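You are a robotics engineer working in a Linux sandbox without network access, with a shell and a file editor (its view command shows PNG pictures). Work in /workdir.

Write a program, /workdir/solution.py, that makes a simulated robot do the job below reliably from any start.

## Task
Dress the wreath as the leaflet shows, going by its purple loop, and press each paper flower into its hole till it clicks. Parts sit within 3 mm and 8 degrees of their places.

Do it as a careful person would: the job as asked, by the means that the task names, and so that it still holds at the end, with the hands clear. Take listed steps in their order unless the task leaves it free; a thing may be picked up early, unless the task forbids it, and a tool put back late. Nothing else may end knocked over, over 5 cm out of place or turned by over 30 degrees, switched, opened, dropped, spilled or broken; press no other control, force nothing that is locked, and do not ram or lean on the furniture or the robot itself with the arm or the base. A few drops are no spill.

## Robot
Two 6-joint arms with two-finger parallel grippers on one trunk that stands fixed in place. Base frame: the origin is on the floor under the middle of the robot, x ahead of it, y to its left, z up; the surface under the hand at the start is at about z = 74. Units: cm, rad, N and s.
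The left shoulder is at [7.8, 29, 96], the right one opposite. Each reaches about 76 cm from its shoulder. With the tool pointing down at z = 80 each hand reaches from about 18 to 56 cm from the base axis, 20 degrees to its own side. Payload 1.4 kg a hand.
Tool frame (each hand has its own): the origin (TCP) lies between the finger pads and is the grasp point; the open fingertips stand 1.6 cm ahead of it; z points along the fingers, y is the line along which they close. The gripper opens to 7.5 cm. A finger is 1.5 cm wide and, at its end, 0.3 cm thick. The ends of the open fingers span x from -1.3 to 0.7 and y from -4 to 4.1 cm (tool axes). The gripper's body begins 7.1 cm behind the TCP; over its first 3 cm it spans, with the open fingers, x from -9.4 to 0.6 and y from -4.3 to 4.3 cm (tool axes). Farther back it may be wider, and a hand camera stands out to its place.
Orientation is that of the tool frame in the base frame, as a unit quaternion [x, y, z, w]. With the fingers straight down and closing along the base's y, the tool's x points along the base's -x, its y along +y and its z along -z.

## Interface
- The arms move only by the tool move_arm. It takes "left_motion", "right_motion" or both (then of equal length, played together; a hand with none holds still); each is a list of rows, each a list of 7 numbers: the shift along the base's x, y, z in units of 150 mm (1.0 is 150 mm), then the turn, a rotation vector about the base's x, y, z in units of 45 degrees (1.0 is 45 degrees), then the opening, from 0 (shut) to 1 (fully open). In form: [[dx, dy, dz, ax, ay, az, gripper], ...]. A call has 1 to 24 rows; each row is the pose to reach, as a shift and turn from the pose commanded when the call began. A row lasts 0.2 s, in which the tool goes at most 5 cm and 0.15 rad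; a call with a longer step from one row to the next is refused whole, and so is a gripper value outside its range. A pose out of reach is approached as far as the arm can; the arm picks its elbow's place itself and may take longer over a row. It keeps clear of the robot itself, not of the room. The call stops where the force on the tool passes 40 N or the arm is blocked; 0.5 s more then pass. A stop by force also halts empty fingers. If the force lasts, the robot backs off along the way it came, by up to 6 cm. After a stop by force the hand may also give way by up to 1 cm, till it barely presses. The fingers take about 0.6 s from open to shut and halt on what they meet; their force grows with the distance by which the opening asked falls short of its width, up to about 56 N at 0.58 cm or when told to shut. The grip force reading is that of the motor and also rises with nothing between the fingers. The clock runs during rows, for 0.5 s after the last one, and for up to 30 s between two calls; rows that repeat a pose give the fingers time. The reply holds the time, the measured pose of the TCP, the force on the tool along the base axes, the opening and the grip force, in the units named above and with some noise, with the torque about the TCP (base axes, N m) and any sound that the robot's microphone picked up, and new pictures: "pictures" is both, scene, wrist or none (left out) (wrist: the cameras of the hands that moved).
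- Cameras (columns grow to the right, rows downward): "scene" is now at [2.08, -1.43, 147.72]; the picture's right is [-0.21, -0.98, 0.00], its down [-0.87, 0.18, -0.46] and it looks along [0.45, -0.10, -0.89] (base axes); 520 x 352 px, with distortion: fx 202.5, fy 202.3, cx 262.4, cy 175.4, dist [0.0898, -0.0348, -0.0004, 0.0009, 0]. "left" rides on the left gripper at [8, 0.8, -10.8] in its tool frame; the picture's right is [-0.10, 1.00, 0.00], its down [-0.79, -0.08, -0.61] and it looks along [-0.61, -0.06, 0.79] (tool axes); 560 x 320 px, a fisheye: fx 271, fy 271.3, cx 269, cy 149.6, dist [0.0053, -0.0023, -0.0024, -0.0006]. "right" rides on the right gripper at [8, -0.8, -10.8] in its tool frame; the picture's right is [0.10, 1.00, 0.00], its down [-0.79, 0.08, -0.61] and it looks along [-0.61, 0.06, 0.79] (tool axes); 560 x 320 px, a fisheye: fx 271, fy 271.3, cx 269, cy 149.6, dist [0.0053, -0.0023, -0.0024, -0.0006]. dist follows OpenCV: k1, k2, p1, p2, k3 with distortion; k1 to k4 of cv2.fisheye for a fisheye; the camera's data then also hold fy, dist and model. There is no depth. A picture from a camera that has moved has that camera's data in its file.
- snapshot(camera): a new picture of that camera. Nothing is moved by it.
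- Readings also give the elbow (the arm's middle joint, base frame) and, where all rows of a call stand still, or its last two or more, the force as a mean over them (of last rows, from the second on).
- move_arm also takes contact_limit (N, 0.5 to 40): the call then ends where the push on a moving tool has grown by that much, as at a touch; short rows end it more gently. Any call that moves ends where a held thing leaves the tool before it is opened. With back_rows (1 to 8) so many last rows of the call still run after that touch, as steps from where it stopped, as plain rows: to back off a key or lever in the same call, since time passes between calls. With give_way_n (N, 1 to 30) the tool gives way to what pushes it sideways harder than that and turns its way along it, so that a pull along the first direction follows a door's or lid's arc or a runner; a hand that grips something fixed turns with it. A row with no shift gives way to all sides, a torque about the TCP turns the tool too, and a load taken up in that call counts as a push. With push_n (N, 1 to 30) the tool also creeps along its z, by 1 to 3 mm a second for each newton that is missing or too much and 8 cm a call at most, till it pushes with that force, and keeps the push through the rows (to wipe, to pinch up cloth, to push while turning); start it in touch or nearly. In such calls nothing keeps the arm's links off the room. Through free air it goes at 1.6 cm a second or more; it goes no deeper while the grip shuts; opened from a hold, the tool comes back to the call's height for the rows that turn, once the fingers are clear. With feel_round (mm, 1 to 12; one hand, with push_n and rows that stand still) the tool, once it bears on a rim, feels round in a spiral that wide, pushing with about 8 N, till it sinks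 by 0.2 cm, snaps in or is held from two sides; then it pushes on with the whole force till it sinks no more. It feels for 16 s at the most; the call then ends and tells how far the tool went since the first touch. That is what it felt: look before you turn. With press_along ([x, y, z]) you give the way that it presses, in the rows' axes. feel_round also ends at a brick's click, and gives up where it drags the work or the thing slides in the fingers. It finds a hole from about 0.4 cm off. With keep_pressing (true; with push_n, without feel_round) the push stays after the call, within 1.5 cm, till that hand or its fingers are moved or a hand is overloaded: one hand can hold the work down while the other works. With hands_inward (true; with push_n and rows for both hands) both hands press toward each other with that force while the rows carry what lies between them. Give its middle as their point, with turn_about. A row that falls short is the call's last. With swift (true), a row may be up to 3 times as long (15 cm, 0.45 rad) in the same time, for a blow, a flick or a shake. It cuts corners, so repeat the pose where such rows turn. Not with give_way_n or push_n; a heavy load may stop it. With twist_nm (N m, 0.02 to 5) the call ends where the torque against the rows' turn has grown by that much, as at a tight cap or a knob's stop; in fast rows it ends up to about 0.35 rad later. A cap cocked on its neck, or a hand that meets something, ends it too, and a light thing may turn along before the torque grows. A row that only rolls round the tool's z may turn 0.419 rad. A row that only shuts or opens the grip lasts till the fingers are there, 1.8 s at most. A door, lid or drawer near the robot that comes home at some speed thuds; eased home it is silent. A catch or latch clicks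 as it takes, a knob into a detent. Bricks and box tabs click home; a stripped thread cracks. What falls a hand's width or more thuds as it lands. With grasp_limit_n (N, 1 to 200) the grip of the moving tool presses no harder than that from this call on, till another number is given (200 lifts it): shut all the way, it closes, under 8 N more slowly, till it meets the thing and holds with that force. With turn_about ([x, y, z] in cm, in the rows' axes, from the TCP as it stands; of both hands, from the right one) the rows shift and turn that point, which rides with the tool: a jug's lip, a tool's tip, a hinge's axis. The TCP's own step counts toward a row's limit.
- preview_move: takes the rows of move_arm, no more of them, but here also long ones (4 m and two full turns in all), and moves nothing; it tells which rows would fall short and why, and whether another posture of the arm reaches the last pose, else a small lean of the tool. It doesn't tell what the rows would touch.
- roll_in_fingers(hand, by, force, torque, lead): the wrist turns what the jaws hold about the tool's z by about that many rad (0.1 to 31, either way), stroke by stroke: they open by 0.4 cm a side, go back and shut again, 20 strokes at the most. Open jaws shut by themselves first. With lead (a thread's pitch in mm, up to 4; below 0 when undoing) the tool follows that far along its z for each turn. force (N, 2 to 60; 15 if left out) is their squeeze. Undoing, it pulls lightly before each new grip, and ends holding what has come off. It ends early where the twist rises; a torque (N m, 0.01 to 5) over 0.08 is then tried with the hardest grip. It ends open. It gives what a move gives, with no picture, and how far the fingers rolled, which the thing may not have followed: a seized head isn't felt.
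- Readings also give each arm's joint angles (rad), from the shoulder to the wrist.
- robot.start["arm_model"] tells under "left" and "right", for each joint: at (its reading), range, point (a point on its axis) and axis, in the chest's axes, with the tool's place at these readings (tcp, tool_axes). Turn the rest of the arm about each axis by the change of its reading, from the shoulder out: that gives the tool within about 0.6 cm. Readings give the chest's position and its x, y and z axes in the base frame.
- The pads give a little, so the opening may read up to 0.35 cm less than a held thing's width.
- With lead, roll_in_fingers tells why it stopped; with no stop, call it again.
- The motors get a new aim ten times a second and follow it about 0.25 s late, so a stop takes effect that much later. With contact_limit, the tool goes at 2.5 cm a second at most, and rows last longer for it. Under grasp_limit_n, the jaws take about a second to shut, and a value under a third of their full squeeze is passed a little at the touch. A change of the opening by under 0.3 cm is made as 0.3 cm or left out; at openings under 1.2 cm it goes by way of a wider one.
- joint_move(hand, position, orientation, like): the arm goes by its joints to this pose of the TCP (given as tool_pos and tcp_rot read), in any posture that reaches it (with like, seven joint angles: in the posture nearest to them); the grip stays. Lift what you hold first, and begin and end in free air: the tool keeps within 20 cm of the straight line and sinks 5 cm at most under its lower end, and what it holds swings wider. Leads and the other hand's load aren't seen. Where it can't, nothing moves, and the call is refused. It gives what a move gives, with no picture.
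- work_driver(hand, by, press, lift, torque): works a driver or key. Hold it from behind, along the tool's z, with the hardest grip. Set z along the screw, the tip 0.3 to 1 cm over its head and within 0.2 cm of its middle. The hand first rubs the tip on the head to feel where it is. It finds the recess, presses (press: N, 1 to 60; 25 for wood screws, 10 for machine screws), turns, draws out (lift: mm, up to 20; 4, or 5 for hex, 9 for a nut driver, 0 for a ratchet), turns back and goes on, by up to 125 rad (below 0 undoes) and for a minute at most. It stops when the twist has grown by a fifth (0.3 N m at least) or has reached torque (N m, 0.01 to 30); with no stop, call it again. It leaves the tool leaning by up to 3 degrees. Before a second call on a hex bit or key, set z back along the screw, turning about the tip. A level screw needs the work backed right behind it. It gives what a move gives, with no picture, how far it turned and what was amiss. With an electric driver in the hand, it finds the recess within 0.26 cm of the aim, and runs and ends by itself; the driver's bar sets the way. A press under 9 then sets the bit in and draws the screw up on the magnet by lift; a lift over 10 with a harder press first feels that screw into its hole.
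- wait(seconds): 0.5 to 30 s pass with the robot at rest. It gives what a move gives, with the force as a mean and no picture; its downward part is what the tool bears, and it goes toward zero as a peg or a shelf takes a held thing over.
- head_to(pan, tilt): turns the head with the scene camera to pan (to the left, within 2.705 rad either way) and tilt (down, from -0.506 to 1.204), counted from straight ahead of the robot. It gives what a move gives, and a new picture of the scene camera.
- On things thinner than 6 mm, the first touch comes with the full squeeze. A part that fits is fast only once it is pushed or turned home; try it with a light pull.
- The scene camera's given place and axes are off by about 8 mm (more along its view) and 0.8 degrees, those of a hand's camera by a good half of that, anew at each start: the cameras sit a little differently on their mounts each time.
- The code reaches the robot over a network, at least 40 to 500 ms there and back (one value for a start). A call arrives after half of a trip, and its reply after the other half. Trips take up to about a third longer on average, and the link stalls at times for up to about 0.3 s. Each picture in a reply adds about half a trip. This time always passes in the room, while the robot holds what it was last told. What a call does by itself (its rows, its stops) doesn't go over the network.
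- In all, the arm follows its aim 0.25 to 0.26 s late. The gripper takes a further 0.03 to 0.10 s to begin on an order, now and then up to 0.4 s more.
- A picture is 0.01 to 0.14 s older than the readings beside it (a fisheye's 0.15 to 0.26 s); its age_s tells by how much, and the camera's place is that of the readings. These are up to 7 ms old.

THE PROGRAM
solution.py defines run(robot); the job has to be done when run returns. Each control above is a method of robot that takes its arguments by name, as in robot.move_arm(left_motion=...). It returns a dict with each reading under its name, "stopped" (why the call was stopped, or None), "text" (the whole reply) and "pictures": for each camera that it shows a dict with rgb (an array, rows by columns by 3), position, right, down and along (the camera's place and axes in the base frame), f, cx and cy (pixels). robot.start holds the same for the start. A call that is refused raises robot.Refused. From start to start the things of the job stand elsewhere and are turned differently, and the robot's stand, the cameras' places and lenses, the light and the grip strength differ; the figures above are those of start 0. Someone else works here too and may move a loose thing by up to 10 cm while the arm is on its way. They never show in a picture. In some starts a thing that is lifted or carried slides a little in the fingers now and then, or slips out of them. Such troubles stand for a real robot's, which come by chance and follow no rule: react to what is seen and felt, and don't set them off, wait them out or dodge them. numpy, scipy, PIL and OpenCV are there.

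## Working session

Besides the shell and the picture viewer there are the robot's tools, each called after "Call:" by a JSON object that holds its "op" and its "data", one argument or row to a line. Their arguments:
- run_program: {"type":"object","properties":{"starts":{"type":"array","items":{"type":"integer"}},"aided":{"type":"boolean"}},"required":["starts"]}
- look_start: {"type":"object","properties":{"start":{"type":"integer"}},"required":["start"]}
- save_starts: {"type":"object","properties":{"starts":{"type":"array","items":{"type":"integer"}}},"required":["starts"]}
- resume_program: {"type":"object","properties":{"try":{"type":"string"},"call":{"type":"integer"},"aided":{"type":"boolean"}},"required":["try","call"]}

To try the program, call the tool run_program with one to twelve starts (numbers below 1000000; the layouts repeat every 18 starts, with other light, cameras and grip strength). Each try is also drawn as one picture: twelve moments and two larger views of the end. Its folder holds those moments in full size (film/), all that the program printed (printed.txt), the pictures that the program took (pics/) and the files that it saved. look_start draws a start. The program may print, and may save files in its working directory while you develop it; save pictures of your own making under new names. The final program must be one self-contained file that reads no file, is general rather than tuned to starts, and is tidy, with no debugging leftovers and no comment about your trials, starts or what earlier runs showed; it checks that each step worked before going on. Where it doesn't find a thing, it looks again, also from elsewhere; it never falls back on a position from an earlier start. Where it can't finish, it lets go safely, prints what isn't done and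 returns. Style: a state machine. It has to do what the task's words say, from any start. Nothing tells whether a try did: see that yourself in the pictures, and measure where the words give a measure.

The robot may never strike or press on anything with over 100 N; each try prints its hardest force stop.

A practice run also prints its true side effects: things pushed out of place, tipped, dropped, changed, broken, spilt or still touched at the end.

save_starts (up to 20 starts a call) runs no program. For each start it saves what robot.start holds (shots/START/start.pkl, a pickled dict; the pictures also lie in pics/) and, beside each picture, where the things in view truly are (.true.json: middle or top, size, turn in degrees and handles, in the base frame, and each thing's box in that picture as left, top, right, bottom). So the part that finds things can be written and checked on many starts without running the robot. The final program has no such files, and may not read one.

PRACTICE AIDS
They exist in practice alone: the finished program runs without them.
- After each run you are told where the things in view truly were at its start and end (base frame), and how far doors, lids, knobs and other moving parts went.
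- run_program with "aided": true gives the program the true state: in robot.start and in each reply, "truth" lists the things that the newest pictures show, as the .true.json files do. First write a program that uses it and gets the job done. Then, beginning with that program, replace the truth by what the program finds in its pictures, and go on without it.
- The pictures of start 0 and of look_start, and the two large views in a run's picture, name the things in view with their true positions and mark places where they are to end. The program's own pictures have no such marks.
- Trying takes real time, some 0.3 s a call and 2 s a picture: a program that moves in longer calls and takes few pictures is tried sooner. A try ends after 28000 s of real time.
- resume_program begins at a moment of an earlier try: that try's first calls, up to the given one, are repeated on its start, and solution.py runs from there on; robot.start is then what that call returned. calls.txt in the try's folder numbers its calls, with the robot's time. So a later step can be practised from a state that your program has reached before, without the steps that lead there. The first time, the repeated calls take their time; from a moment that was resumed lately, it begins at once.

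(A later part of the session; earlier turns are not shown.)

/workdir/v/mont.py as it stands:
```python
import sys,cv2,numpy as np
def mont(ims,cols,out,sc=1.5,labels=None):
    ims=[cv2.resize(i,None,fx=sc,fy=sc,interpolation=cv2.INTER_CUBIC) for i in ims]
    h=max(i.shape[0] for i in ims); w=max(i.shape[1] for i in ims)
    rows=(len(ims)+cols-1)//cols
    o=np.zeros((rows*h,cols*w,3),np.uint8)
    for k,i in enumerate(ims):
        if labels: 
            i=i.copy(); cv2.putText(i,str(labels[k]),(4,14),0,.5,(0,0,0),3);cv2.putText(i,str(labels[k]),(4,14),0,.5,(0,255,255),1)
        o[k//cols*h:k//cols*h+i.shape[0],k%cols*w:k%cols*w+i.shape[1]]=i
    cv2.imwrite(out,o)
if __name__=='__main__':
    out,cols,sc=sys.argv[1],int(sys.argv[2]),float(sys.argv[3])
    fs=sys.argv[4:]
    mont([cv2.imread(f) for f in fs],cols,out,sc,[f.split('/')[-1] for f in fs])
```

```bash
cd /workdir; cat src/p9_job.py
```

```text
# ---------------------------------------------------------------- the job

class Job:
    """A state machine. Each state is a method that returns the next one, or None at the end."""

    HEAD_POSES = ((0, 1.05), (0, 0.8), (0.3, 0.95), (-0.3, 0.95))
    PARKED = np.array([1.25, -0.1, 1.5, 1.5, 0, 0])
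    GRIP_FORCE = 20
    MOST_TRIES = 8

    def __init__(self, robot):
        self.link, self.world = Link(robot), World()
        self.arms = list(self.link.arms.values())
        self.scene_shift = np.zeros(3)
        self.sweeps = 0
        self.flower = self.hold = None
        self.glimpses = []
        self.outlook = self.grasp = self.hole = self.heading = self.clicks = None

    # Steps that the states share.

    def travel(self, arm, goal, rest=3):
        arm.go(goal, plan_route(self.world, arm, goal, self.hold if arm is self.arm else None), rest)
        return np.abs(arm.angles - goal).max() < 0.1

    def park(self, arm):
        goal = self.PARKED * [arm.sense, 1, 1, 1, 1, 1]
        for _ in range(3):
            if np.abs(arm.angles - goal).max() < 0.1 or self.travel(arm, goal, rest=0):
                return
            self.rise(arm, 6)

    def rise(self, arm, by):
        """Straight up, or up and back where the arm is at full stretch."""
        p, _ = arm.pose()
        back = unit((arm.chain.base - p) * [1, 1, 0])
        return any(arm.line(p + by * (UP + share * back), step=1.5, rest=2) for share in (0, 0.5))

    def scene(self):
        view = View(self.link.call("snapshot", camera="scene")["pictures"]["scene"])
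        view.position += self.scene_shift
        return view

    def look_at(self, target, distance, other_ray=None):
        self.travel(self.arm, plan_view(self.world, self.arm, target, distance, other_ray))
        return self.arm.look()

    def update_ring(self, view):
        ring = find_ring(view, self.world.ring)
        if ring is not None:
            if abs(wrap(ring[2] - self.world.ring[2])) < 0.12:
                ring[2] = self.world.ring[2]  # the hands' cameras know it better
            self.world.ring = ring

    def calibrate(self, arm):
        """Find the arm's errors from looks at the ring. Gives the ring's pose, or None."""
        views = []
        for angles in plan_calibration(self.world, arm):
            self.travel(arm, angles, rest=4)
            views.append(arm.look())
        self.park(arm)
        sights = [(view, *found) for view in views if (found := number_eyelets(view, self.world.ring[2]))]
        if len(sights) < 5:
            return None
        ring, misfit = fit_arm(arm, sights, find_fingertips(views))
        return ring if misfit < 1.8 else None

    def holds(self):
        """Whether the fingers have a bloom between them."""
        return self.arm.opening > self.hold.kind.width - 1.5

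    def over(self, point):
        """The tool's pose that holds the flower upright with its tip at a point."""
        R = holding(self.hold, self.heading)
        return point - R @ self.hold.tip, R

    def let_go(self):
        self.hold = None
        self.arm.set_grip(self.arm.opening + 1.1, rest=2)
        self.rise(self.arm, 7)
        return self.survey

    # The states.

    def prepare(self):
        """Find the wreath, read the leaflet and calibrate the arms."""
        world = self.world
        for arm in self.arms:
            arm.resume()
            self.park(arm)
        for pan, tilt in self.HEAD_POSES:
            view = View(self.link.call("head_to", pan=pan, tilt=tilt)["pictures"]["scene"])
            world.ring = find_ring(view)
            world.pattern = None if world.ring is None else read_leaflet(view, world.ring)
            if world.pattern:
                break
        else:
            print("Could not find the wreath and read the leaflet.")
            return None
        self.link.call("head_to", pan=self.HEAD_POSES[0][0], tilt=self.HEAD_POSES[0][1])
        world.note_furnishings(self.scene())
        shifts = []
        for arm in self.arms:
            for _ in range(3):
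                ring = self.calibrate(arm)
                self.update_ring(self.scene())
                if ring is not None:
                    shifts.append(ring[:2] - world.ring[:2])
                    world.ring[2] = ring[2]
                    break
            else:
                print(f"Could not calibrate the {arm.side} arm.")
                return None
        shifts = [shift for shift in shifts if norm(shift) < 3.5]
        self.scene_shift[:2] = np.mean(shifts, 0) if shifts else 0
        view = self.scene()
        self.update_ring(view)
        world.note_furnishings(view)
        return self.survey

    def survey(self):
        """With the arms out of the way, see where everything is and choose the next flower."""
        world = self.world
        self.hold, self.glimpses = None, []
        for arm in self.arms:
            self.park(arm)
        view = self.scene()
        self.update_ring(view)
        world.boards = find_boards(view, world.table > 0)
        world.note_blooms(view)
        if world.missing() and self.sweeps < 4:
            return self.sweep
        flowers = [flower for flower in world.flowers if flower.tries < self.MOST_TRIES]
        if not flowers:
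            return None

        def ranges(points):
            return np.array([norm((points - arm.chain.base)[..., :2]) for arm in self.arms])

        def delay(flower):  # the remote holes come first, while the hand can still lean low over the near ones
            holes = ranges(world.holes[world.free_holes(flower.colour)])
            remotest = holes[:, holes.min(0).argmax()]
            return 0.2 * ranges(flower.waist)[remotest.argmin()] - remotest.min() + 15 * flower.tries - 20 * (flower is self.flower)

        self.flower = min(flowers, key=delay)
        holes = ranges(world.holes[world.free_holes(self.flower.colour)])
        self.arm = self.arms[np.argmin(np.maximum(ranges(self.flower.waist), 45) + 0.3 * holes.min(1))]
        return self.inspect if self.flower.axis is None else self.plan

    def sweep(self):
        """Look for the flowers that the head cannot see, beginning at the table's front edge."""
        world = self.world
        self.sweeps += 1
        for x, y in ((20, 8), (20, 34), (world.ring[0], 0), (world.ring[0], 30), (world.ring[0] + 16, 25)):
            for self.arm in self.arms:
                if world.missing():
                    world.note_blooms(self.look_at(np.array([x, world.ring[1] + self.arm.sense * y, RING_TOP]), 25))
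                    self.park(self.arm)
        return self.survey

    def inspect(self):
        """Find the flower's pose from two close looks."""
        world, flower = self.world, self.flower
        flower.tries += 0.25
        self.glimpses = []
        for _ in range(2):
            view = self.look_at(flower.waist, 17, self.glimpses[0].ray if self.glimpses else None)
            if not self.glimpses:
                world.note_blooms(view)
                world.note_boards(view)
            self.glimpses.append(Glimpse(view, flower.colour, flower.waist))
            if not self.glimpses[-1].good:
                break
        if self.locate():
            return self.plan
        world.decoys.append(flower.waist)
        world.flowers = [other for other in world.flowers if other is not flower]
        return self.survey

    def locate(self):
        """Fit the flower to the glimpses, true to the last one. False if they show no such flower."""
        flower = self.flower
        if not all(glimpse.good for glimpse in self.glimpses):
            return False
        waist, axis, slip, likeness = fit_flower(self.glimpses, flower.waist)
        if likeness < 0.6 or norm(slip) > 1.2 or not TABLE_Z < waist[2] < TABLE_Z + 9:
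            return False
        flower.waist, flower.axis = waist + slip, axis
        self.world.settle(flower, self.glimpses[-1].ray)
        return True

    def plan(self):
        """Choose the arm and the grasp."""
        world, flower = self.world, self.flower
        self.outlook = {arm: insertion_costs(world, arm, flower.colour) for arm in self.arms}
        grasps = {arm: plan_grasp(world, arm, flower, self.outlook) for arm in self.arms}
        arm = min(grasps, key=lambda arm: grasps[arm].cost - 2.5 * (arm is self.arm and bool(self.glimpses)))
        self.grasp = grasps[arm]
        if self.grasp.cost > HOPELESS + 4 * flower.tries:
            flower.tries += 1
            self.flower = None
            return self.survey
        if arm is self.arm and self.glimpses:
            return self.take
        self.park(self.arm)
        self.arm = arm
        return self.inspect if flower.tries < self.MOST_TRIES else self.survey

    def take(self):
        """Look once more from just above the flower, grip it and lift it."""
        world, arm, flower, grasp = self.world, self.arm, self.flower, self.grasp
        arm.grip = min(1.0, grasp.opening / arm.FULL_OPENING)
        arrived = self.travel(arm, arm.solve(withdrawn(grasp.p, grasp.R), grasp.R))
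        view, before = arm.look(), flower.waist
        self.glimpses.append(Glimpse(view, flower.colour, before))
        if not self.locate() or norm(flower.waist - before) > 2:
            flower.axis = None
            flower.tries += 0.5
            return self.survey
        world.note_boards(view)
        grasp = plan_grasp(world, arm, flower, self.outlook, near=grasp)
        arm.grip = min(1.0, grasp.opening / arm.FULL_OPENING)
        if arrived and arm.line(withdrawn(grasp.p, grasp.R), grasp.R) and arm.line(grasp.p, grasp.R, rest=2):
            p, R = arm.pose()
            self.hold = Flower(flower.colour, (flower.waist - p) @ R * [1, 0, 1], flower.axis @ R, flower.tries)
            if norm(p - grasp.p) < 1:
                arm.set_grip(0, rest=6, grasp_limit_n=self.GRIP_FORCE)
                if self.holds():
                    world.flowers.remove(flower)
                    self.rise(arm, 7)
                    return self.carry
        arm.failures.append(arm.solve(grasp.p, grasp.R))
        flower.axis = None
        flower.tries += 1
        return self.let_go()

    def carry(self):
        """See how the flower sits in the fingers, and decide where it goes."""
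        if not self.holds():
            return self.let_go()
        self.hold, clarity = see_hold(self.arm.look(), self.hold)
        cost, self.hole, self.heading = plan_insertion(self.world, self.arm, self.hold)
        if cost < detour_cost(self.outlook, self.hold.kind, slant_of(self.hold.axis)) + 1.5 and self.hold.tries < self.MOST_TRIES:
            return self.approach
        return self.lay_down

    def approach(self):
        """Bring the flower over its hole, and check that neither it nor the wreath has moved."""
        arm, before = self.arm, self.hold
        before.tries += 0.25
        goal = arm.solve(*self.over(self.world.holes[self.hole] + HOVER * UP))
        if not self.travel(arm, goal):
            arm.failures.append(goal)
            before.tries += 1
            return self.carry
        view = arm.look()
        if not self.holds():
            return self.let_go()
        self.hold, clarity = see_hold(view, before)
        if self.hold.axis @ before.axis < np.cos(0.25) or norm(self.hold.waist - before.waist) > 1:
            return self.carry
        return self.thread

    def find_wreath(self):
        """The hole is not where it was: stand aside, and let the head find the wreath."""
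        arm, world = self.arm, self.world
        self.hold.tries += 0.75
        self.rise(arm, HOVER)
        aside = lifted(world.ring[:2] + [-4, 34 * arm.sense], TABLE_Z + 13)
        self.travel(arm, arm.solve(aside, stance(bearing(aside - arm.chain.base), 0.3)), rest=0)
        self.update_ring(self.scene())
        return self.carry

    def thread(self):
        """Set the peg into its hole. It comes down by the shoulder alone, so that the other joints keep their aim."""
        world, arm, probing = self.world, self.arm, Probing()
        self.clicks, hole = self.link.clicks, world.holes[self.hole]
        for _ in range(7):
            swing = arm.jacobian(self.hold.tip)[:, 1]
            if not arm.line(*self.over(hole + 1.1 * swing / swing[2]), step=1.3, rest=2):
                break
            view = arm.look()
            if not self.holds():
                return self.let_go()
            hole = world.note_eyelets(view, self.hole)
            if hole is None:
                return self.find_wreath
            self.hold, clarity = see_peg(view, self.hold)
            if clarity < 0.3:
                break
            sight = hole - view.position
            frame = rot(2, bearing(sight))[:, :2]
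            stop = self.stroke(hole + frame @ probing.aim()) - hole
            p, R = arm.pose()
            arm.line(p - (stop[2] + PEG) * UP, step=0.4, rest=2)
            if self.tip()[2] < RING_TOP - 0.55 and not peg_shows(arm.look(), self.hold):
                return self.press
            probing.missed(stop @ frame, stop[2], -sight[2] / norm(sight[:2]))
            self.rise(arm, hole[2] + 0.8 - self.tip()[2])
        arm.failures.append(arm.angles)
        self.hold.tries += 1
        self.rise(arm, HOVER)
        return self.lay_down

    def tip(self):
        p, R = self.arm.pose()
        return p + R @ self.hold.tip

    def stroke(self, aim):
        """Aim with the wrist and lower the shoulder till the peg is a little past the ring's top. Gives where it stops."""
        arm = self.arm
        for _ in range(2):
            change = np.linalg.solve(arm.jacobian(self.hold.tip)[:, [1, 3, 4]], aim - self.tip())
            arm.land(np.r_[0, 0, 0, change[1:], 0], 0.002)
        arm.dip((aim[2] - 0.7 - self.tip()[2]) / arm.jacobian(self.hold.tip)[2, 1])
        return self.tip()

    def press(self):
        """Press till it clicks. A flower that does not is let go for a moment, so that it stands straight."""
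        arm = self.arm
        for _ in range(3):
            for force in (14, 21, 27):
                if self.link.clicks == self.clicks:
                    arm.press(self.hold.tip, -force * np.outer([0.8, 1], UP), rest=3)
            arm.press(self.hold.tip, -np.outer([8, 0], UP), rest=1)
            if self.link.clicks > self.clicks:
                self.world.seated.add(self.hole)
                return self.let_go()
            arm.set_grip(arm.opening + 0.9, rest=4)
            arm.set_grip(0, rest=6, grasp_limit_n=self.GRIP_FORCE)
        self.flower = self.world.in_hole(self.hole)
        self.flower.tries = self.hold.tries + 1
        self.world.flowers.append(self.flower)
        return self.let_go()

    def lay_down(self):
        """Lay the flower where an arm can take it in a better grip."""
        world, arm, hold = self.world, self.arm, self.hold
        for _ in range(3):
            _, p, R = plan_lay_down(world, arm, hold, self.outlook)
            if self.travel(arm, arm.solve(p + 6.5 * UP, R), rest=1) and (not self.holds() or arm.line(p, R, step=0.8, rest=2)):
                break
            arm.failures.append(arm.solve(p, R))
        if self.holds():
            self.flower = Flower(hold.colour, p + R @ hold.waist, R @ hold.axis, hold.tries + 0.25)
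            world.settle(self.flower, -UP)
            world.flowers.append(self.flower)
        return self.let_go()

    def finish(self):
        """Leave the hands empty and clear, and say what is not done."""
        if self.hold:
            self.lay_down()
        for arm in self.arms:
            self.park(arm)
        left = [k + 1 for k in range(HOLES) if k not in self.world.seated]
        print(f"Not done: holes {left}, counted clockwise from the loop." if left else "Every flower has clicked into its hole.")


def run(robot):
    job = Job(robot)
    state = job.prepare
    for _ in range(600):
        state = state()
        if state is None:
            break
    job.finish()
```

```bash
cd /workdir; cat dev/mk.sh dev/log.py dev/watch.py dev/e10.py; wc -l dev/exp.py; cat v/rr.py v/pics.py v/f1.py; ls runs
```

```text
#!/bin/bash
cd /workdir; cat src/p*.py dev/log.py dev/exp.py dev/watch.py "$@" > solution.py; python3 -m py_compile solution.py


# ---------------------------------------------------------------- DEV
import pickle, traceback, time
np.set_printoptions(suppress=True, linewidth=220, precision=2)
class Logged:
    def __init__(s, robot):
        s._r = robot; s.start = robot.start; s.Refused = robot.Refused; s.log = [('start', {}, robot.start)]; s.notes = []
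        s.truth = robot.start.get('truth', [])
    def __getattr__(s, name):
        f = getattr(s._r, name)
        def call(**k):
            try: r = f(**k)
            except s.Refused as e:
                s.note('REFUSED', name, e); raise
            s.log.append((name, k, r))
            if r.get('truth'): s.truth = r['truth']
            return r
        return call
    def note(s, *a):
        s.notes.append(f'{len(s.log)-1}: ' + ' '.join(str(np.round(x, 2)) if isinstance(x, (float, np.ndarray)) else str(x) for x in a))
    def save(s):
        pickle.dump(s.log, open('log.pkl', 'wb')); open('notes.txt', 'w').write('\n'.join(s.notes) + '\n')
def extra(r):
    return [l for l in r['text'].split('\n') if l and not l.startswith(('left_', 'right_', 'chest', 'head pan', 'clock', 'pictures', 'stops so far', 'left joints allow', 'right joints allow'))]


import io, copy, zlib
class _Pick(pickle.Pickler):
    def persistent_id(s, o):
        if isinstance(o, Logged): return 'robot'
        if isinstance(o, type) and o.__name__ in ('Job', 'Link', 'Arm', 'Chain', 'World', 'Flower', 'Glimpse', 'Grasp', 'Kind', 'View'): return o.__name__
def freeze(job):
    b = io.BytesIO(); st = job.link.state; job.link.state = {k: v for k, v in st.items() if k != 'pictures'}
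    _Pick(b).dump(job); job.link.state = st
    return zlib.compress(b.getvalue(), 1)
def thaw(data, R):
    class U(pickle.Unpickler):
        def persistent_load(s, n): return R if n == 'robot' else globals()[n]
    return U(io.BytesIO(zlib.decompress(data))).load()
def hook(owner, name):
    def deco(f):
        old = owner[name] if isinstance(owner, dict) else getattr(owner, name)
        new = lambda *a, **k: f(old, *a, **k)
        new.__name__ = name
        if isinstance(owner, dict): owner[name] = new
        else: setattr(owner, name, new)
    return deco
deg = lambda x: int(round(float(np.degrees(x))))
def fl(f):
    return f'{f.colour} {f.waist.round(1)} ' + ('?' if f.axis is None else f't{deg(np.arccos(np.clip(f.axis[2], -1, 1)))} az{deg(bearing(f.axis))}') + f' tries {f.tries}'
def hd(h): return f'waist {h.waist.round(2)} slant {deg(slant_of(h.axis))} skew {deg(np.arcsin(h.axis[1]))} tip {h.tip.round(2)}'
def tr(R, p):
    t = near(R, p)
    return 'truth none' if not t else f"truth {t['name'][:5]} {t['centre']} t{t['tilt']}"
def watch(R):
    G = globals()
    @hook(Job, 'locate')
    def _(old, s):
        ok = old(s); f = s.flower
        c = f.waist if f.axis is None else f.tip + f.kind.height / 2 * f.axis
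        R.note('   locate', ok, len(s.glimpses), fl(f), 'centre', c.round(1), tr(R, c)); return ok
    @hook(G, 'fit_flower')
    def _(old, *a):
        r = old(*a); R.note('   fit t', deg(np.arccos(r[1][2])), r[0], 'slip', r[2], 'like', float(r[3])); return r
    @hook(G, 'plan_grasp')
    def _(old, w, arm, f, *a, **k):
        g = old(w, arm, f, *a, **k); ax = f.axis @ g.R; c, r = balls(arm, arm.solve(g.p, g.R), g.p, g.R, g.opening); gap = w.distance(c) - r
        R.note('   grasp', arm.side, 'cost', float(g.cost), 'head/lean/side', [deg(x) for x in g.numbers[:3]], g.numbers[3:], 'slant', deg(slant_of(ax)), 'skew', deg(np.arcsin(ax[1])), 'gap', float(gap.min()), gap.argmin()); return g
    @hook(G, 'plan_lay_down')
    def _(old, w, arm, h, *a):
        r = old(w, arm, h, *a); R.note('   lay', float(r[0]), r[1] + r[2] @ h.waist, 'tilt', deg(np.arccos((r[2] @ h.axis)[2])), 'az', deg(bearing(r[2] @ h.axis))); return r
    @hook(G, 'see_hold')
    def _(old, v, h):
        r = old(v, h); n = r[0] if isinstance(r, tuple) else r; p, M = v.arm.pose(); c = p + M @ (n.tip + n.kind.height / 2 * n.axis)
        R.note('   hold', hd(h), '->', hd(n), 'o', v.arm.opening, 'tilt', deg(np.arccos((M @ n.axis)[2])), c.round(1), tr(R, c)); return r
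    @hook(G, 'see_peg')
    def _(old, v, h):
        r = old(v, h); R.note('   peg moved', r[0].tip - h.tip, 'clarity', float(r[1])); return r
    @hook(G, 'peg_shows')
    def _(old, v, h):
        r = old(v, h); p, M = v.arm.pose(); R.note('   peg shows', r, 'tip z', float((p + M @ h.tip)[2] - RING_TOP), tr(R, p), 'rest z', RING_TOP + h.kind.height / 2); return r
    @hook(G, 'fit_arm')
    def _(old, arm, sights, *a):
        r = old(arm, sights, *a); R.note('   calib', arm.side, len(sights), r[0], float(r[1]), np.degrees(arm.errors[:6]), arm.errors[6:9], arm.errors[13:]); return r
    @hook(World, 'note_eyelets')
    def _(old, s, v, k):
        b = s.ring; r = old(s, v, k); W = near(R, np.zeros(3), 'leafy')
        R.note('   eyelets', None if r is None else r - s.holes[k], 'ring', s.ring, 'moved', s.ring - b, 'true', W and true_ring(W)); return r
    @hook(Job, 'stroke')
    def _(old, s, aim):
        R.aim = aim; r = old(s, aim); p, M = s.arm.pose(); R.note('   stroke stop-aim', r - aim, 'tilt', deg(np.arccos((M @ s.hold.axis)[2])), 'F', s.arm.reading('wrist_force')); return r
    @hook(Probing, 'aim')
    def _(old, s):
        r = old(s); R.note('   probe', r); return r
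    @hook(Arm, 'land')
    def _(old, s, *a, **k):
        n = len(R.log); r = old(s, *a, **k); R.note('   land', len(R.log) - n, (r[3:5] * 1000).round(1)); return r
    @hook(Link, 'call')
    def _(old, s, control, **k):
        r = old(s, control, **k); e = extra(r) if 'clock' in r else []
        if e or r.get('stopped'): R.note('   !!', control, r.get('stopped') or '', e)
        return r
def drive(R, job, state, until=None):
    R.frozen = []; t0 = time.process_time()
    try:
        for _ in range(600):
            name = state.__name__; R.frozen.append((len(R.log) - 1, name, freeze(job)))
            R.note(name.upper(), 'clock', job.link.state['clock'], job.arm.side, fl(job.flower) if job.flower else '', 'hole', job.hole, 'cpu', round(time.process_time() - t0))
            state = state(); w = job.world
            if name == 'prepare': R.note('   pattern', w.pattern == "yellow pink white red blue yellow white pink yellow red pink yellow white blue red".split(), 'ring', w.ring, 'shift', job.scene_shift, 'boxes', w.boxes)
            if name == 'survey':
                R.note('   seated', len(w.seated), 'missing', w.missing(), 'ring', w.ring, 'boards', np.array(w.boards).ravel())
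                T = [t for t in R.truth if 'head' in t['name']]; W = near(R, np.zeros(3), 'leafy')
                if W:
                    H = hole_places(true_ring(W))
                    for f in w.flowers:
                        if norm((np.array(near(R, f.waist)['centre']) - f.waist)[:2]) > 3: R.note('   ghost', fl(f))
                    for k in w.seated:
                        t = near(R, H[k])
                        if norm((np.array(t['centre']) - H[k])[:2]) > .35 or t['tilt'] > 6 or abs(t['centre'][2] - t['size'][2] / 2 - RING_TOP + PEG) > .2: R.note('   BAD SEAT', k, H[k], t)
            if state is None or (until and until(job, name)): break
        job.finish()
    except Exception: R.note(traceback.format_exc()); print(traceback.format_exc())
    finally:
        R.note('END seated', len(job.world.seated), 'clock', job.link.state['clock']); R.save(); pickle.dump(R.frozen, open('frozen.pkl', 'wb'))
def resume(R, run, call):
    i, name, data = [f for f in pickle.load(open(f'/workdir/runs/{run}/frozen.pkl', 'rb')) if f[0] == call][0]
    job = thaw(data, R); return job, getattr(job, name)
def run(robot):
    R = Logged(robot); watch(R); job = Job(R)
    drive(R, job, job.prepare, lambda j, n: n == 'survey' and j.link.state['clock'] > 520)
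60 dev/exp.py
exec(open('/workdir/v/load.py').read())
for f in ('log','exp','watch'): exec(open(f'/workdir/dev/{f}.py').read())
class Run:
    def __init__(s,name):
        s.name=name; d='/workdir/runs/'+name; s.frozen=pickle.load(open(d+'/frozen.pkl','rb')); j=s.job(10**6); s.L=[]; s.meta={}
        s.arms=j.link.arms
        for i,n,k,r,link in replay(d):
            s.L.append((n,k,r)); s.meta[i]={sd:(a.angles.copy(),a.heading.copy(),a.opening) for sd,a in link.arms.items()}
    def job(s,i): return thaw([f for f in s.frozen if f[0]<=i][-1][2],None)
    def view(s,i):
        (c,p),=s.L[i][2]['pictures'].items()
        if c=='scene': v=View(p); v.position+=s.job(i).scene_shift; return v
        a=s.arms[c]; a.angles,a.heading,o=s.meta[i][c]; a.link.state=dict(a.link.state); a.link.state[c+'_opening']=o
        return View(p,a)
    def truth(s,i): return s.L[i][2].get('truth',[])
def u8(x): return np.clip(x,0,255).astype(np.uint8)
# python3 v/pics.py run cols scale crop(x0,y0,x1,y1|all) idx...
import sys,pickle,cv2
sys.path.insert(0,'/workdir/v')
from mont import mont
run,cols,sc,crop=sys.argv[1],int(sys.argv[2]),float(sys.argv[3]),sys.argv[4]
L=pickle.load(open(run+'/log.pkl','rb')); ims=[];lab=[]
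idx=[]
for a in sys.argv[5:]:
    idx+=list(range(int(a.split('-')[0]),min(len(L),int(a.split('-')[1])+1))) if '-' in a else [int(a)]
for i in idx:
    for c,p in L[i][2].get('pictures',{}).items():
        im=p['rgb'][...,::-1]
        if crop!='all': x0,y0,x1,y1=map(int,crop.split(',')); im=im[y0:y1,x0:x1]
        ims.append(im.copy()); lab.append(f'{i}{c[0]}')
mont(ims,cols,'/workdir/v/a.png',sc,lab)
# flower fit on logged inspections
exec(open('/workdir/v/rr.py').read())
def inspections(name):
    r=Run(name); out=[]; pics=[i for i,e in enumerate(r.L) if e[0]=='snapshot' and e[1]['camera']!='scene']
    for n,(i,st,_) in enumerate(r.frozen[:-1]):
        if st!='inspect': continue
        j=thaw(r.frozen[n][2],None); idx=[k for k in pics if i<k<=r.frozen[n+1][0]]
        if len(idx)<2: continue
        if n+3<len(r.frozen) and r.frozen[n+2][1]=='take': idx+=[k for k in pics if r.frozen[n+2][0]<k<=r.frozen[n+3][0]][:1]
        T=[t for t in r.truth(idx[0]) if 'head' in t['name']]; t=min(T,key=lambda t:norm(np.array(t['centre'])-j.flower.waist))
        if norm(np.array(t['centre'])-j.flower.waist)<5: out.append((name,idx,j.flower.colour,j.flower.waist,t,[r.view(k) for k in idx]))
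    return out
if __name__=='__main__':
  D=sum([inspections(n) for n in sys.argv[1:]],[]); ims=[];lab=[]
  for name,idx,col,g0,t,vs in D:
    G=[Glimpse(v,col,g0) for v in vs]; c,u,sh,q=fit_flower(G,g0); mid=c+(t['size'][2]/2-KINDS[col].waist)*u
    print(name[-7:],idx,f'{col:6}',t['tilt'],'->',deg(np.arccos(u[2])),'err',mid-t['centre'],'q %.2f'%q,'slip',sh)
    if col=='yellow':
      for g in G:
        d=g.draw(c+g.across.T@g.across@sh*(g is G[-1]),u); ims.append(u8(np.dstack([d[0],np.maximum(g.seen[1],.5*d[1]),g.seen[0]]).reshape(33,33,3)*255)); lab.append(f"{t['tilt']}")
  mont(ims,10,'/workdir/v/a.png',4,lab)
002_start1
003_start0
005_start3
005_start5
006_start12
006_start13
006_start3
006_start5
007_start12
008_start12
008_start7
009_start12
009_start5
010_start13
010_start3
011_start3
012_start3
013_start0
013_start13
013_start3
013_start7
```

```bash
cd /workdir; cat dev/exp.py v/load.py; grep -n "" runs/013_start3/notes.txt | sed -n 1,110p | cut -c1-210
```

```text
def true_ring(W):
    a = np.radians(W['yaw'] + 90); return np.array([W['centre'][0] - .9 * np.cos(a), W['centre'][1] - .9 * np.sin(a), a])
def calibrate_truth(link, R, side):
    arm = link.arms[side]
    W = [t for t in R.start['truth'] if 'leafy' in t['name']][0]; ring = true_ring(W)
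    c = np.r_[ring[:2], RING_TOP]; rng = np.random.default_rng(0); n = 3000
    Rt = stance(bearing(c - arm.chain.base) + rng.uniform(-1.5, 1.5, n), rng.uniform(-.4, .7, n)) @ rot(2, rng.uniform(-.7, .7, n))
    look = unit(arm.mount[1] @ [0, -.25, 1]); p = c - apply(Rt, arm.mount[0] + look * rng.uniform(22, 36, n)[:, None])
    a = arm.solve(p, Rt); cam = p + Rt @ arm.mount[0]
    ok = (arm.chain.room(a) > .15) & (p[:, 2] > 87) & (cam[:, 2] > 88) & (p[:, 0] < ring[0] + 8) & ((Rt @ look)[:, 2] < -.6) & (cam[:, 0] > 18)
    a = a[ok]; ch = [a[np.argmin(norm(a - a.mean(0)))]]
    for _ in range(6): ch.append(a[np.argmax(norm((a[:, None] - np.array(ch)) * [2, 2, 2, 1, 1, .7]).min(1))])
    ch.sort(key=lambda a: a[5]); sights = []; views = []
    for a in ch:
        hop(arm, a, rest=4); v = arm.look(); views.append(v); m = number_eyelets(v, ring[2])
        if m: sights.append((v, *m))
    got, q = fit_arm(arm, sights, find_fingertips(views))
    ring = true_ring(near(R, c, 'leafy'))
    arm.errors[13:15] += ring[:2] - got[:2]
    R.note('calib', side, len(sights), 'q', float(q), 'ring off', (got - ring) * [1, 1, 57.3], np.degrees(arm.errors[:6]), arm.errors[6:9], arm.errors[13:])
    R.note('ERRORS', side, arm.errors.tolist())
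    return ring
def hop(arm, a, rest=0):
    for lift in (0, .15, .3, .45):
        mid = (arm.angles + a) / 2 - [0, lift, lift / 2, -1.5 * lift, 0, 0]
        p, M = arm.chain.forward(np.vstack([np.linspace(arm.angles, mid, 9), np.linspace(mid, a, 9)]))
        z = np.minimum(p[:, 2], (p + M @ arm.mount[0])[:, 2])
        if z.min() > min(85, z[0] - .3, z[-1] - .3): break
    if lift: arm.go(mid)
    return arm.go(a, rest)
def park(link, side):
    arm = link.arms[side]; hop(arm, np.array([1.25 * arm.sense, -.1, 1.5, 1.5, 0, 0]))
def state(link, R, side, tag=''):
    arm = link.arms[side]; p, M = arm.pose(); r = link.state
    R.note(tag, 'p', p, 'lean', float(np.degrees(np.arccos(-M[2, 2]))), 'lag', ((arm.angles - arm.command) * 1000).round().astype(int), 'F', r[side + '_wrist_force'], 'o', r[side + '_opening'], r[side + '_gripper_force'], r['stopped'] or '', extra(r) or '')
def near(R, p, name='head'):
    T = [t for t in R.truth if name in t['name']]
    if not T: return None
    return min(T, key=lambda t: norm(np.array(t['centre']) - p))
def tell(R, p):
    t = near(R, p); W = near(R, p, 'leafy')
    if t: R.note('   truth', t['name'][:5], t['centre'], 'tilt', t['tilt'], 'foot', t['foot_top_z'][0], 'wreath', W and W['centre'][:2], W and W['yaw'])
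    return t
def restore(R, run, call):
    "link as it was after that call of an earlier try"
    L = pickle.load(open(f'/workdir/runs/{run}/log.pkl', 'rb')); now = R.start; R.start = L[0][2]; link = Link(R); R.start = now
    cmd = {s: link.arms[s].chain.forward(link.arms[s].angles) for s in SIDES}
    for name, k, r in L[1:call + 1]:
        if 'clock' in r:
            link.state = r
            for a in link.arms.values(): a.update()
        if name == 'joint_move': cmd[k['hand']] = np.array(k['position']), Rotation.from_quat(k['orientation']).as_matrix()
        for s in SIDES:
            if s + '_motion' in k:
                m = np.array(k[s + '_motion'][-1]); cmd[s] = cmd[s][0] + 15 * m[:3], turn(m[3:6] * np.pi / 4) @ cmd[s][1]; link.arms[s].grip = m[6]
    for s in SIDES: link.arms[s].command = link.arms[s].chain.inverse(*cmd[s])
    for l in open(f'/workdir/runs/{run}/notes.txt'):
        if 'ERRORS' in l: link.arms[l.split()[2]].errors = np.array(eval(l[l.index('['):]))
    R.note('restored', list(now.keys())[-6:], link.state['clock'], now.get('clock'))
    return link
import glob,pickle,sys,warnings
for f in sorted(glob.glob('/workdir/src/p*.py')): exec(compile(open(f).read(),f,'exec'))
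np.set_printoptions(suppress=True,linewidth=220,precision=2)
sys.path.insert(0,'/workdir/v')
from mont import mont
class R0: pass
def replay(run):
    "yields (index,name,kwargs,reply,link)"
    L=pickle.load(open(run+'/log.pkl','rb')); r0=R0(); r0.start=L[0][2]; link=Link(r0)
    for i,e in enumerate(L):
        r=e[2]
        if 'clock' in r:
            link.state=r
            for a in link.arms.values(): a.update()
        yield i,e[0],e[1],r,link
1:0: PREPARE clock 0.0 left  hole None cpu 0
2:23:    calib left 7 [42.38  6.81  0.  ] 0.91 [-0.02 -0.44  1.31  0.29 -1.58  0.4 ] [ 0.1  -0.42  0.3 ] [ 0.51 -0.63  0.03]
3:41:    calib right 7 [42.52  7.04 -0.  ] 0.96 [ 0.03  0.01 -0.14  0.12  2.63 -1.43] [ 0.46 -0.08 -0.65] [-0.28  0.73 -0.17]
4:43:    pattern True ring [42.41  6.95 -0.  ] shift [-0.04  0.73  0.  ] boxes [[ 81.13   0.42   0.02  12.9   25.03 108.  ]
5: [ 85.38  53.5    1.57  14.5    7.88  84.  ]
6: [ 88.4  -37.2    1.11   4.02   7.16  84.  ]]
7:43: SURVEY clock 87.0 left  hole None cpu 3
8:44:    seated 0 missing 0 ring [42.43  6.87 -0.  ] boards [ 41.28 -20.52   0.06  42.25  36.25   0.  ]
9:44: INSPECT clock 87.0 left pink [26.  30.  76.8] ? tries 0 hole None cpu 4
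10:48:    fit t 7 [25.38 29.19 77.55] shifts [0.21 0.41] like 0.98
11:48:    locate True 2 pink [25.5 29.1 77.6] t0 az180 tries 0.25 centre [25.5 29.1 76.6] truth peony [25.5, 29.3, 76.5] t0
12:48: PLAN clock 99.5 left pink [25.5 29.1 77.6] t0 az180 tries 0.25 hole None cpu 7
13:48:    grasp left cost 0.39 head/lean/side [77, 32, 1] [7.38 0.02 0.63] slant 32 skew 1 gap 1.04 14
14:48:    grasp right cost 0.45 head/lean/side [70, 34, 1] [ 7.38 -0.05  0.62] slant 34 skew 1 gap 1.36 15
15:48: TAKE clock 99.5 left pink [25.5 29.1 77.6] t0 az180 tries 0.25 hole None cpu 8
16:50:    fit t 6 [25.38 29.18 77.52] shifts [0.2  0.3  0.25] like 0.98
17:50:    locate True 3 pink [25.4 29.1 77.6] t0 az180 tries 0.25 centre [25.4 29.1 76.6] truth peony [25.5, 29.3, 76.5] t0
18:50:    grasp left cost 0.38 head/lean/side [77, 32, 0] [7.5  0.01 0.62] slant 32 skew 0 gap 1.03 14
19:54: CARRY clock 117.7 left pink [25.4 29.1 77.6] t0 az180 tries 0.25 hole None cpu 10
20:55:    peg moved [-0.04  0.   -0.02] clarity 0.61
21:55:    hold waist [-0.15 -0.    0.64] slant 32 skew 1 tip [ 1.7  -0.03  3.62] -> waist [-0.15  0.    0.69] slant 32 skew 3 tip [ 1.69 -0.18  3.66] o 4.62 tilt 2 [25.  29.2 83.7] truth peony [25.1, 29.4, 83.7
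22:55: APPROACH clock 117.7 left pink [25.4 29.1 77.6] t0 az180 tries 0.25 hole 10 cpu 11
23:57:    peg moved [0.14 0.21 0.07] clarity 0.77
24:57:    hold waist [-0.15  0.    0.69] slant 32 skew 3 tip [ 1.69 -0.18  3.66] -> waist [ 0.11 -0.    0.79] slant 32 skew 0 tip [1.95 0.02 3.76] o 4.55 tilt 3 [39.  17.2 83.7] truth peony [39.0, 17.5, 84.1] t
25:57: THREAD clock 124.2 left pink [25.4 29.1 77.6] t0 az180 tries 0.25 hole 10 cpu 12
26:59:    eyelets [-0.03 -0.09  0.  ] ring [42.34  7.02  0.01] moved [-0.08  0.14  0.01] true [42.6  7.1  0. ]
27:59:    peg moved [-0.07  0.   -0.03] clarity 0.68
28:59:    probe [ 0. -0.]
29:62:    land 3 [-1.7  2. ]
30:62:    land 0 [-1.5  2. ]
31:63:    stroke stop-aim [-0.18  0.06 -0.28] tilt 3 F [-5.7, 0.6, 4.7]
32:67:    eyelets [-0.01 -0.03  0.  ] ring [42.44  6.94  0.01] moved [ 0.1  -0.08 -0.  ] true [42.6  7.1  0. ]
33:67:    peg moved [0.23 0.12 0.1 ] clarity 0.57
34:67:    probe [ 0.16 -0.  ]
35:74:    land 7 [0.9 2.4]
36:74:    land 0 [-1.5 -1.7]
37:75:    stroke stop-aim [-0.35  0.06 -0.57] tilt 3 F [-2.4, 1.0, 3.3]
38:77:    peg shows True tip z -0.87 truth peony [38.8, 17.4, 78.2] t25 rest z 78.4
39:80:    eyelets [-0.02 -0.05  0.  ] ring [42.41  6.98  0.01] moved [-0.03  0.04  0.  ] true [42.6  7.1  0. ]
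40:80:    peg moved [-0.24  0.09 -0.1 ] clarity 0.54
41:80:    probe [ 0.28 -0.  ]
42:87:    land 7 [ 1.1 -5.2]
43:88:    land 1 [ 1.8 -0.3]
44:89:    stroke stop-aim [-0.37  0.07 -0.65] tilt 3 F [-2.5, 1.4, 2.6]
45:91:    peg shows True tip z -0.89 truth peony [38.6, 17.5, 78.1] t31 rest z 78.4
46:94:    eyelets [-0.01  0.    0.  ] ring [42.47  6.85  0.01] moved [ 0.06 -0.13 -0.  ] true [42.6  7.1  0. ]
47:94:    peg moved [-0.04  0.01 -0.02] clarity 0.51
48:94:    probe [ 0.4 -0. ]
49:99:    land 5 [0.8 0.5]
50:99:    land 0 [ 1.3 -0.6]
51:100:    stroke stop-aim [-0.36  0.05 -0.7 ] tilt 2 F [-2.8, 0.5, 2.0]
52:102:    peg shows True tip z -1.02 truth peony [38.7, 17.4, 78.0] t36 rest z 78.4
53:105:    eyelets [-0.02 -0.02  0.  ] ring [42.37  6.92  0.  ] moved [-0.1   0.07 -0.  ] true [42.6  7.1  0. ]
54:105:    peg moved [-0.07  0.05 -0.03] clarity 0.53
55:105:    probe [ 0.48 -0.  ]
56:109:    land 4 [-0.7  0.9]
57:109:    land 0 [-0.3 -1.4]
58:110:    stroke stop-aim [-0.48  0.1  -0.8 ] tilt 3 F [-3.4, 1.3, 2.3]
59:112:    peg shows True tip z -1.09 truth peony [38.4, 17.5, 77.9] t40 rest z 78.4
60:115:    eyelets [-0.01 -0.02  0.  ] ring [42.42  6.92  0.01] moved [ 0.05 -0.    0.  ] true [42.6  7.1  0. ]
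61:115:    peg moved [-0.07 -0.01 -0.03] clarity 0.5
62:115:    probe [ 0.56 -0.  ]
63:118:    land 3 [-1.8  1.5]
64:118:    land 0 [-1.4  1.5]
65:119:    stroke stop-aim [-0.37  0.12 -0.62] tilt 2 F [-2.9, 0.5, 1.9]
66:121:    peg shows True tip z -1.07 truth peony [38.4, 17.6, 77.9] t40 rest z 78.4
67:124:    eyelets [-0.01 -0.01  0.  ] ring [42.42  6.86  0.  ] moved [ 0.   -0.06 -0.  ] true [42.6  7.1  0. ]
68:124:    peg moved [ 0.06 -0.02  0.03] clarity 0.5
69:124:    probe [ 0.56 -0.  ]
70:127:    land 3 [-0.9  1. ]
71:127:    land 0 [-0.1 -2. ]
72:128:    stroke stop-aim [-0.46  0.07 -0.75] tilt 2 F [-4.7, 1.0, 1.7]
73:130:    peg shows True tip z -1.25 truth peony [38.4, 17.5, 77.8] t44 rest z 78.4
74:132: LAY_DOWN clock 249.2 left pink [25.4 29.1 77.6] t0 az180 tries 0.25 hole 10 cpu 14
75:132:    lay 0.72 [41.45 33.28 78.28] tilt 56 az 45
76:136: SURVEY clock 262.9 left pink [41.5 33.3 78.2] t56 az45 tries 1.75 hole 10 cpu 17
77:138:    seated 0 missing 0 ring [42.43  6.85  0.  ] boards [ 41.27 -20.5    0.06  42.25  36.25  -0.  ]
78:138: INSPECT clock 266.1 left red [26.  40.2 76.8] ? tries 0 hole 10 cpu 18
79:142:    fit t 57 [25.75 40.92 75.66] shifts [0.39 0.09] like 1.01
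80:142:    locate True 2 red [25.8 41.  75.7] t63 az63 tries 0.25 centre [25.3 40.  75.1] truth rose  [25.6, 40.1, 75.2] t63
81:142: PLAN clock 274.8 left red [25.8 41.  75.7] t63 az63 tries 0.25 hole 10 cpu 20
82:142:    grasp left cost 3.04 head/lean/side [41, -25, -18] [ 4.95 -0.03  1.03] slant 32 skew 10 gap 0.17 14
83:142:    grasp right cost 20.93 head/lean/side [93, 57, -23] [5.   0.36 1.25] slant 129 skew -36 gap -0.34 34
84:142: TAKE clock 274.8 left red [25.8 41.  75.7] t63 az63 tries 0.25 hole 10 cpu 21
85:144:    fit t 56 [25.8  40.91 75.63] shifts [0.36 0.11 0.08] like 1.01
86:144:    locate True 3 red [25.8 40.9 75.7] t63 az63 tries 0.25 centre [25.3 39.9 75.1] truth rose  [25.6, 40.1, 75.2] t63
87:144:    grasp left cost 3.13 head/lean/side [44, -25, -19] [ 4.64 -0.03  1.01] slant 33 skew 8 gap 0.13 14
88:148: CARRY clock 291.8 left red [25.8 40.9 75.7] t63 az63 tries 0.25 hole 10 cpu 23
89:149:    peg moved [-0.17 -0.22 -0.09] clarity 0.46
90:149:    hold waist [-0.31 -0.    0.91] slant 32 skew 8 tip [ 1.6  -0.5   3.92] -> waist [-0.36 -0.01  0.96] slant 32 skew 14 tip [ 1.52 -0.87  3.91] o 3.55 tilt 65 [25.6 40.3 82.1] truth rose  [25.7, 40.4, 8
91:149: APPROACH clock 291.8 left red [25.8 40.9 75.7] t63 az63 tries 0.25 hole 14 cpu 23
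92:151:    peg moved [-0.08  0.15 -0.02] clarity 0.52
93:151:    hold waist [-0.36 -0.01  0.96] slant 32 skew 14 tip [ 1.52 -0.87  3.91] -> waist [-0.35  0.    1.03] slant 32 skew 10 tip [ 1.56 -0.6   4.03] o 3.55 tilt 4 [53.   9.1 83.9] truth rose  [52.7, 9.2, 84
94:151: THREAD clock 298.2 left red [25.8 40.9 75.7] t63 az63 tries 0.25 hole 14 cpu 25
95:153:    eyelets [-0.05 -0.12  0.  ] ring [42.18  7.19  0.01] moved [-0.24  0.35  0.  ] true [42.6  7.1  0. ]
96:153:    peg moved [0.05 0.   0.02] clarity 0.59
97:153:    probe [ 0. -0.]
98:159:    land 6 [1.2 1.3]
99:159:    land 0 [1.1 0.1]
100:160:    stroke stop-aim [-0.13 -0.01 -0.43] tilt 2 F [-3.8, 2.1, 3.1]
101:164:    eyelets [-0.02 -0.02  0.  ] ring [42.36  6.96  0.01] moved [ 0.17 -0.23 -0.  ] true [42.6  7.1  0. ]
102:164:    peg moved [ 0.03 -0.09  0.01] clarity 0.59
103:164:    probe [ 0.28 -0.  ]
104:171:    land 7 [-4.5  0.9]
105:172:    land 1 [ 0.5 -1.6]
106:173:    stroke stop-aim [-0.21 -0.01 -0.47] tilt 1 F [-5.9, 2.7, 3.6]
107:175:    peg shows False tip z -1.22 truth rose  [53.1, 9.3, 77.4] t2 rest z 78.25
108:175: PRESS clock 340.4 left red [25.8 40.9 75.7] t63 az63 tries 0.25 hole 14 cpu 25
109:177:    !! move_arm  ['heard: snap']
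110:180: SURVEY clock 350.4 left red [25.8 40.9 75.7] t63 az63 tries 0.25 hole 14 cpu 25
```

```bash
cd /workdir; python3 v/pics.py runs/013_start3 4 4.5 235,40,315,130 57 59 67 77 153 164 175 197 204 213 232
```

```text
(no output)
```

View /workdir/v/a.png

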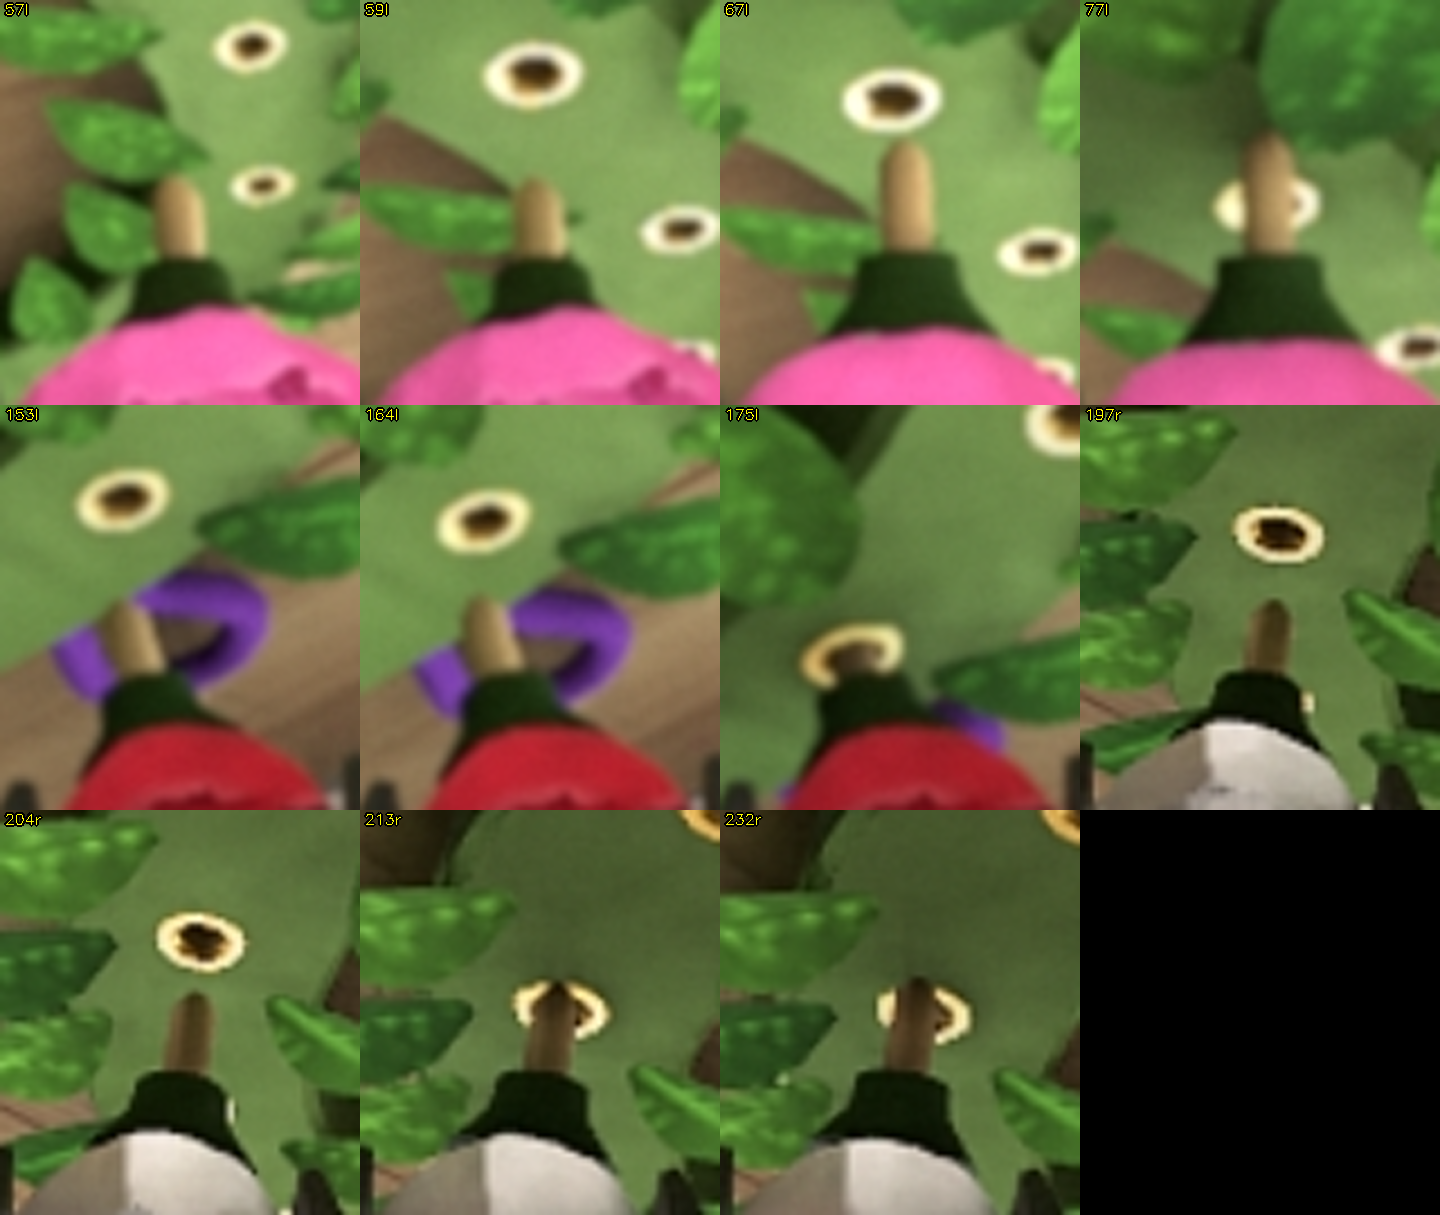

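```bash
cd /workdir; cat /tmp/t.py | head -50; nproc; grep -n "tilt\|truth" runs/013_start0/notes.txt | grep -i "hold\|shows" | cut -c1-260 | sed 's/waist \[[^]]*\] //' | head -30
```

```text
exec(open('/workdir/v/f1.py').read().split("\nif __name__")[0])
D=sum([inspections('013_start%d'%n) for n in (0,3,7,13)],[])
for cols in (('yellow',),('red','white')):
    S=[]
    for name,idx,col,g0,t,vs in D:
        if col in cols:
            G=[Glimpse(v,col,g0) for v in vs]; c,u,sh,q=fit_flower(G,g0); S.append((G,t,np.r_[c,bearing(u),np.zeros(2*len(G))]))
    K=KINDS[cols[0]]; P=K.bloom.copy()
    def mis(P,G,t,x):
        out=[x[4:]/.15,[(x[2]+(t['size'][2]/2-K.waist)*np.cos(np.radians(t['tilt']))-t['centre'][2])/.3]]
        for g,s in zip(G,x[4:].reshape(-1,2)):
            g.kind=K._replace(bloom=P); out.append((g.draw(x[:3]+s@g.across,direction(np.radians(t['tilt']),x[3]))-g.seen).ravel())
        return np.concatenate(out)
    from scipy.sparse import lil_matrix
    ofs=np.cumsum([8]+[len(x) for _,_,x in S])
    def allm(z): return np.concatenate([mis(z[:8].reshape(4,2),G,t,z[a:b]) for (G,t,_),a,b in zip(S,ofs,ofs[1:])]+[(z[:8]-P.ravel())*2])
    z0=np.concatenate([P.ravel()]+[x for _,_,x in S]); f=least_squares(allm,z0,max_nfev=12); print(cols,(allm(z0)**2).sum()/2,f.cost,f.x[:8].reshape(4,2).round(2).tolist())
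    for c in cols: KINDS[c]=K._replace(bloom=f.x[:8].reshape(4,2))
    for name,idx,col,g0,t,vs in D:
        if col in cols:
            G=[Glimpse(v,col,g0) for v in vs]; c,u,sh,q=fit_flower(G,g0); mid=c+(t['size'][2]/2-KINDS[col].waist)*u
            print(name[-7:],idx,f'{col:6}',t['tilt'],'->',deg(np.arccos(u[2])),'err',mid-t['centre'],'q %.2f'%q,'slip',sh)
2
22:56:    hold slant 34 skew -6 tip [2.07 0.36 4.  ] -> waist [0.1  0.   1.05] slant 34 skew -7 tip [2.12 0.46 4.  ] o 3.6 tilt 63 [ 23.5 -55.6  82.1] truth rose  [24.1, -55.4, 82.3] t63
25:58:    hold slant 34 skew -7 tip [2.12 0.46 4.  ] -> waist [0.12 0.01 1.06] slant 35 skew -10 tip [2.13 0.61 3.98] o 3.6 tilt 2 [ 39.5 -23.   83.8] truth rose  [39.1, -23.2, 84.3] t1
33:67:    peg shows True tip z -0.6 truth rose  [39.4, -22.8, 78.2] t17 rest z 78.25
40:75:    peg shows True tip z -0.92 truth rose  [39.0, -22.9, 78.0] t27 rest z 78.25
47:86:    peg shows True tip z -1.14 truth rose  [38.8, -23.0, 77.8] t38 rest z 78.25
54:94:    peg shows True tip z -1.25 truth rose  [38.2, -23.2, 77.7] t41 rest z 78.25
61:101:    peg shows True tip z -1.29 truth rose  [38.3, -23.2, 77.7] t43 rest z 78.25
68:115:    peg shows True tip z -1.39 truth rose  [38.4, -23.1, 77.8] t44 rest z 78.25
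75:128:    peg shows True tip z -1.27 truth rose  [38.1, -23.1, 77.6] t45 rest z 78.25
119:173:    hold slant 32 skew 1 tip [ 1.55 -0.06  3.73] -> waist [-0.13  0.    0.8 ] slant 32 skew 5 tip [ 1.75 -0.32  3.85] o 4.32 tilt 4 [ 52.3 -47.2  83.6] truth hydra [52.6, -46.9, 83.7] t3
122:175:    hold slant 32 skew 5 tip [ 1.75 -0.32  3.85] -> waist [-0.17  0.    0.78] slant 33 skew 8 tip [ 1.75 -0.48  3.79] o 4.32 tilt 3 [ 35.  -22.8  84. ] truth hydra [35.1, -23.0, 84.2] t1
130:191:    peg shows False tip z -1.21 truth hydra [35.2, -22.5, 77.3] t4 rest z 78.5
175:239:    hold slant -123 skew -9 tip [-3.57  0.54 -0.31] -> waist [-0.93 -0.01  1.48] slant -123 skew 7 tip [-3.94 -0.48 -0.44] o 3.52 tilt 100 [22.7 20.9 82.9] truth rose  [22.8, 21.6, 83.0] t104
```

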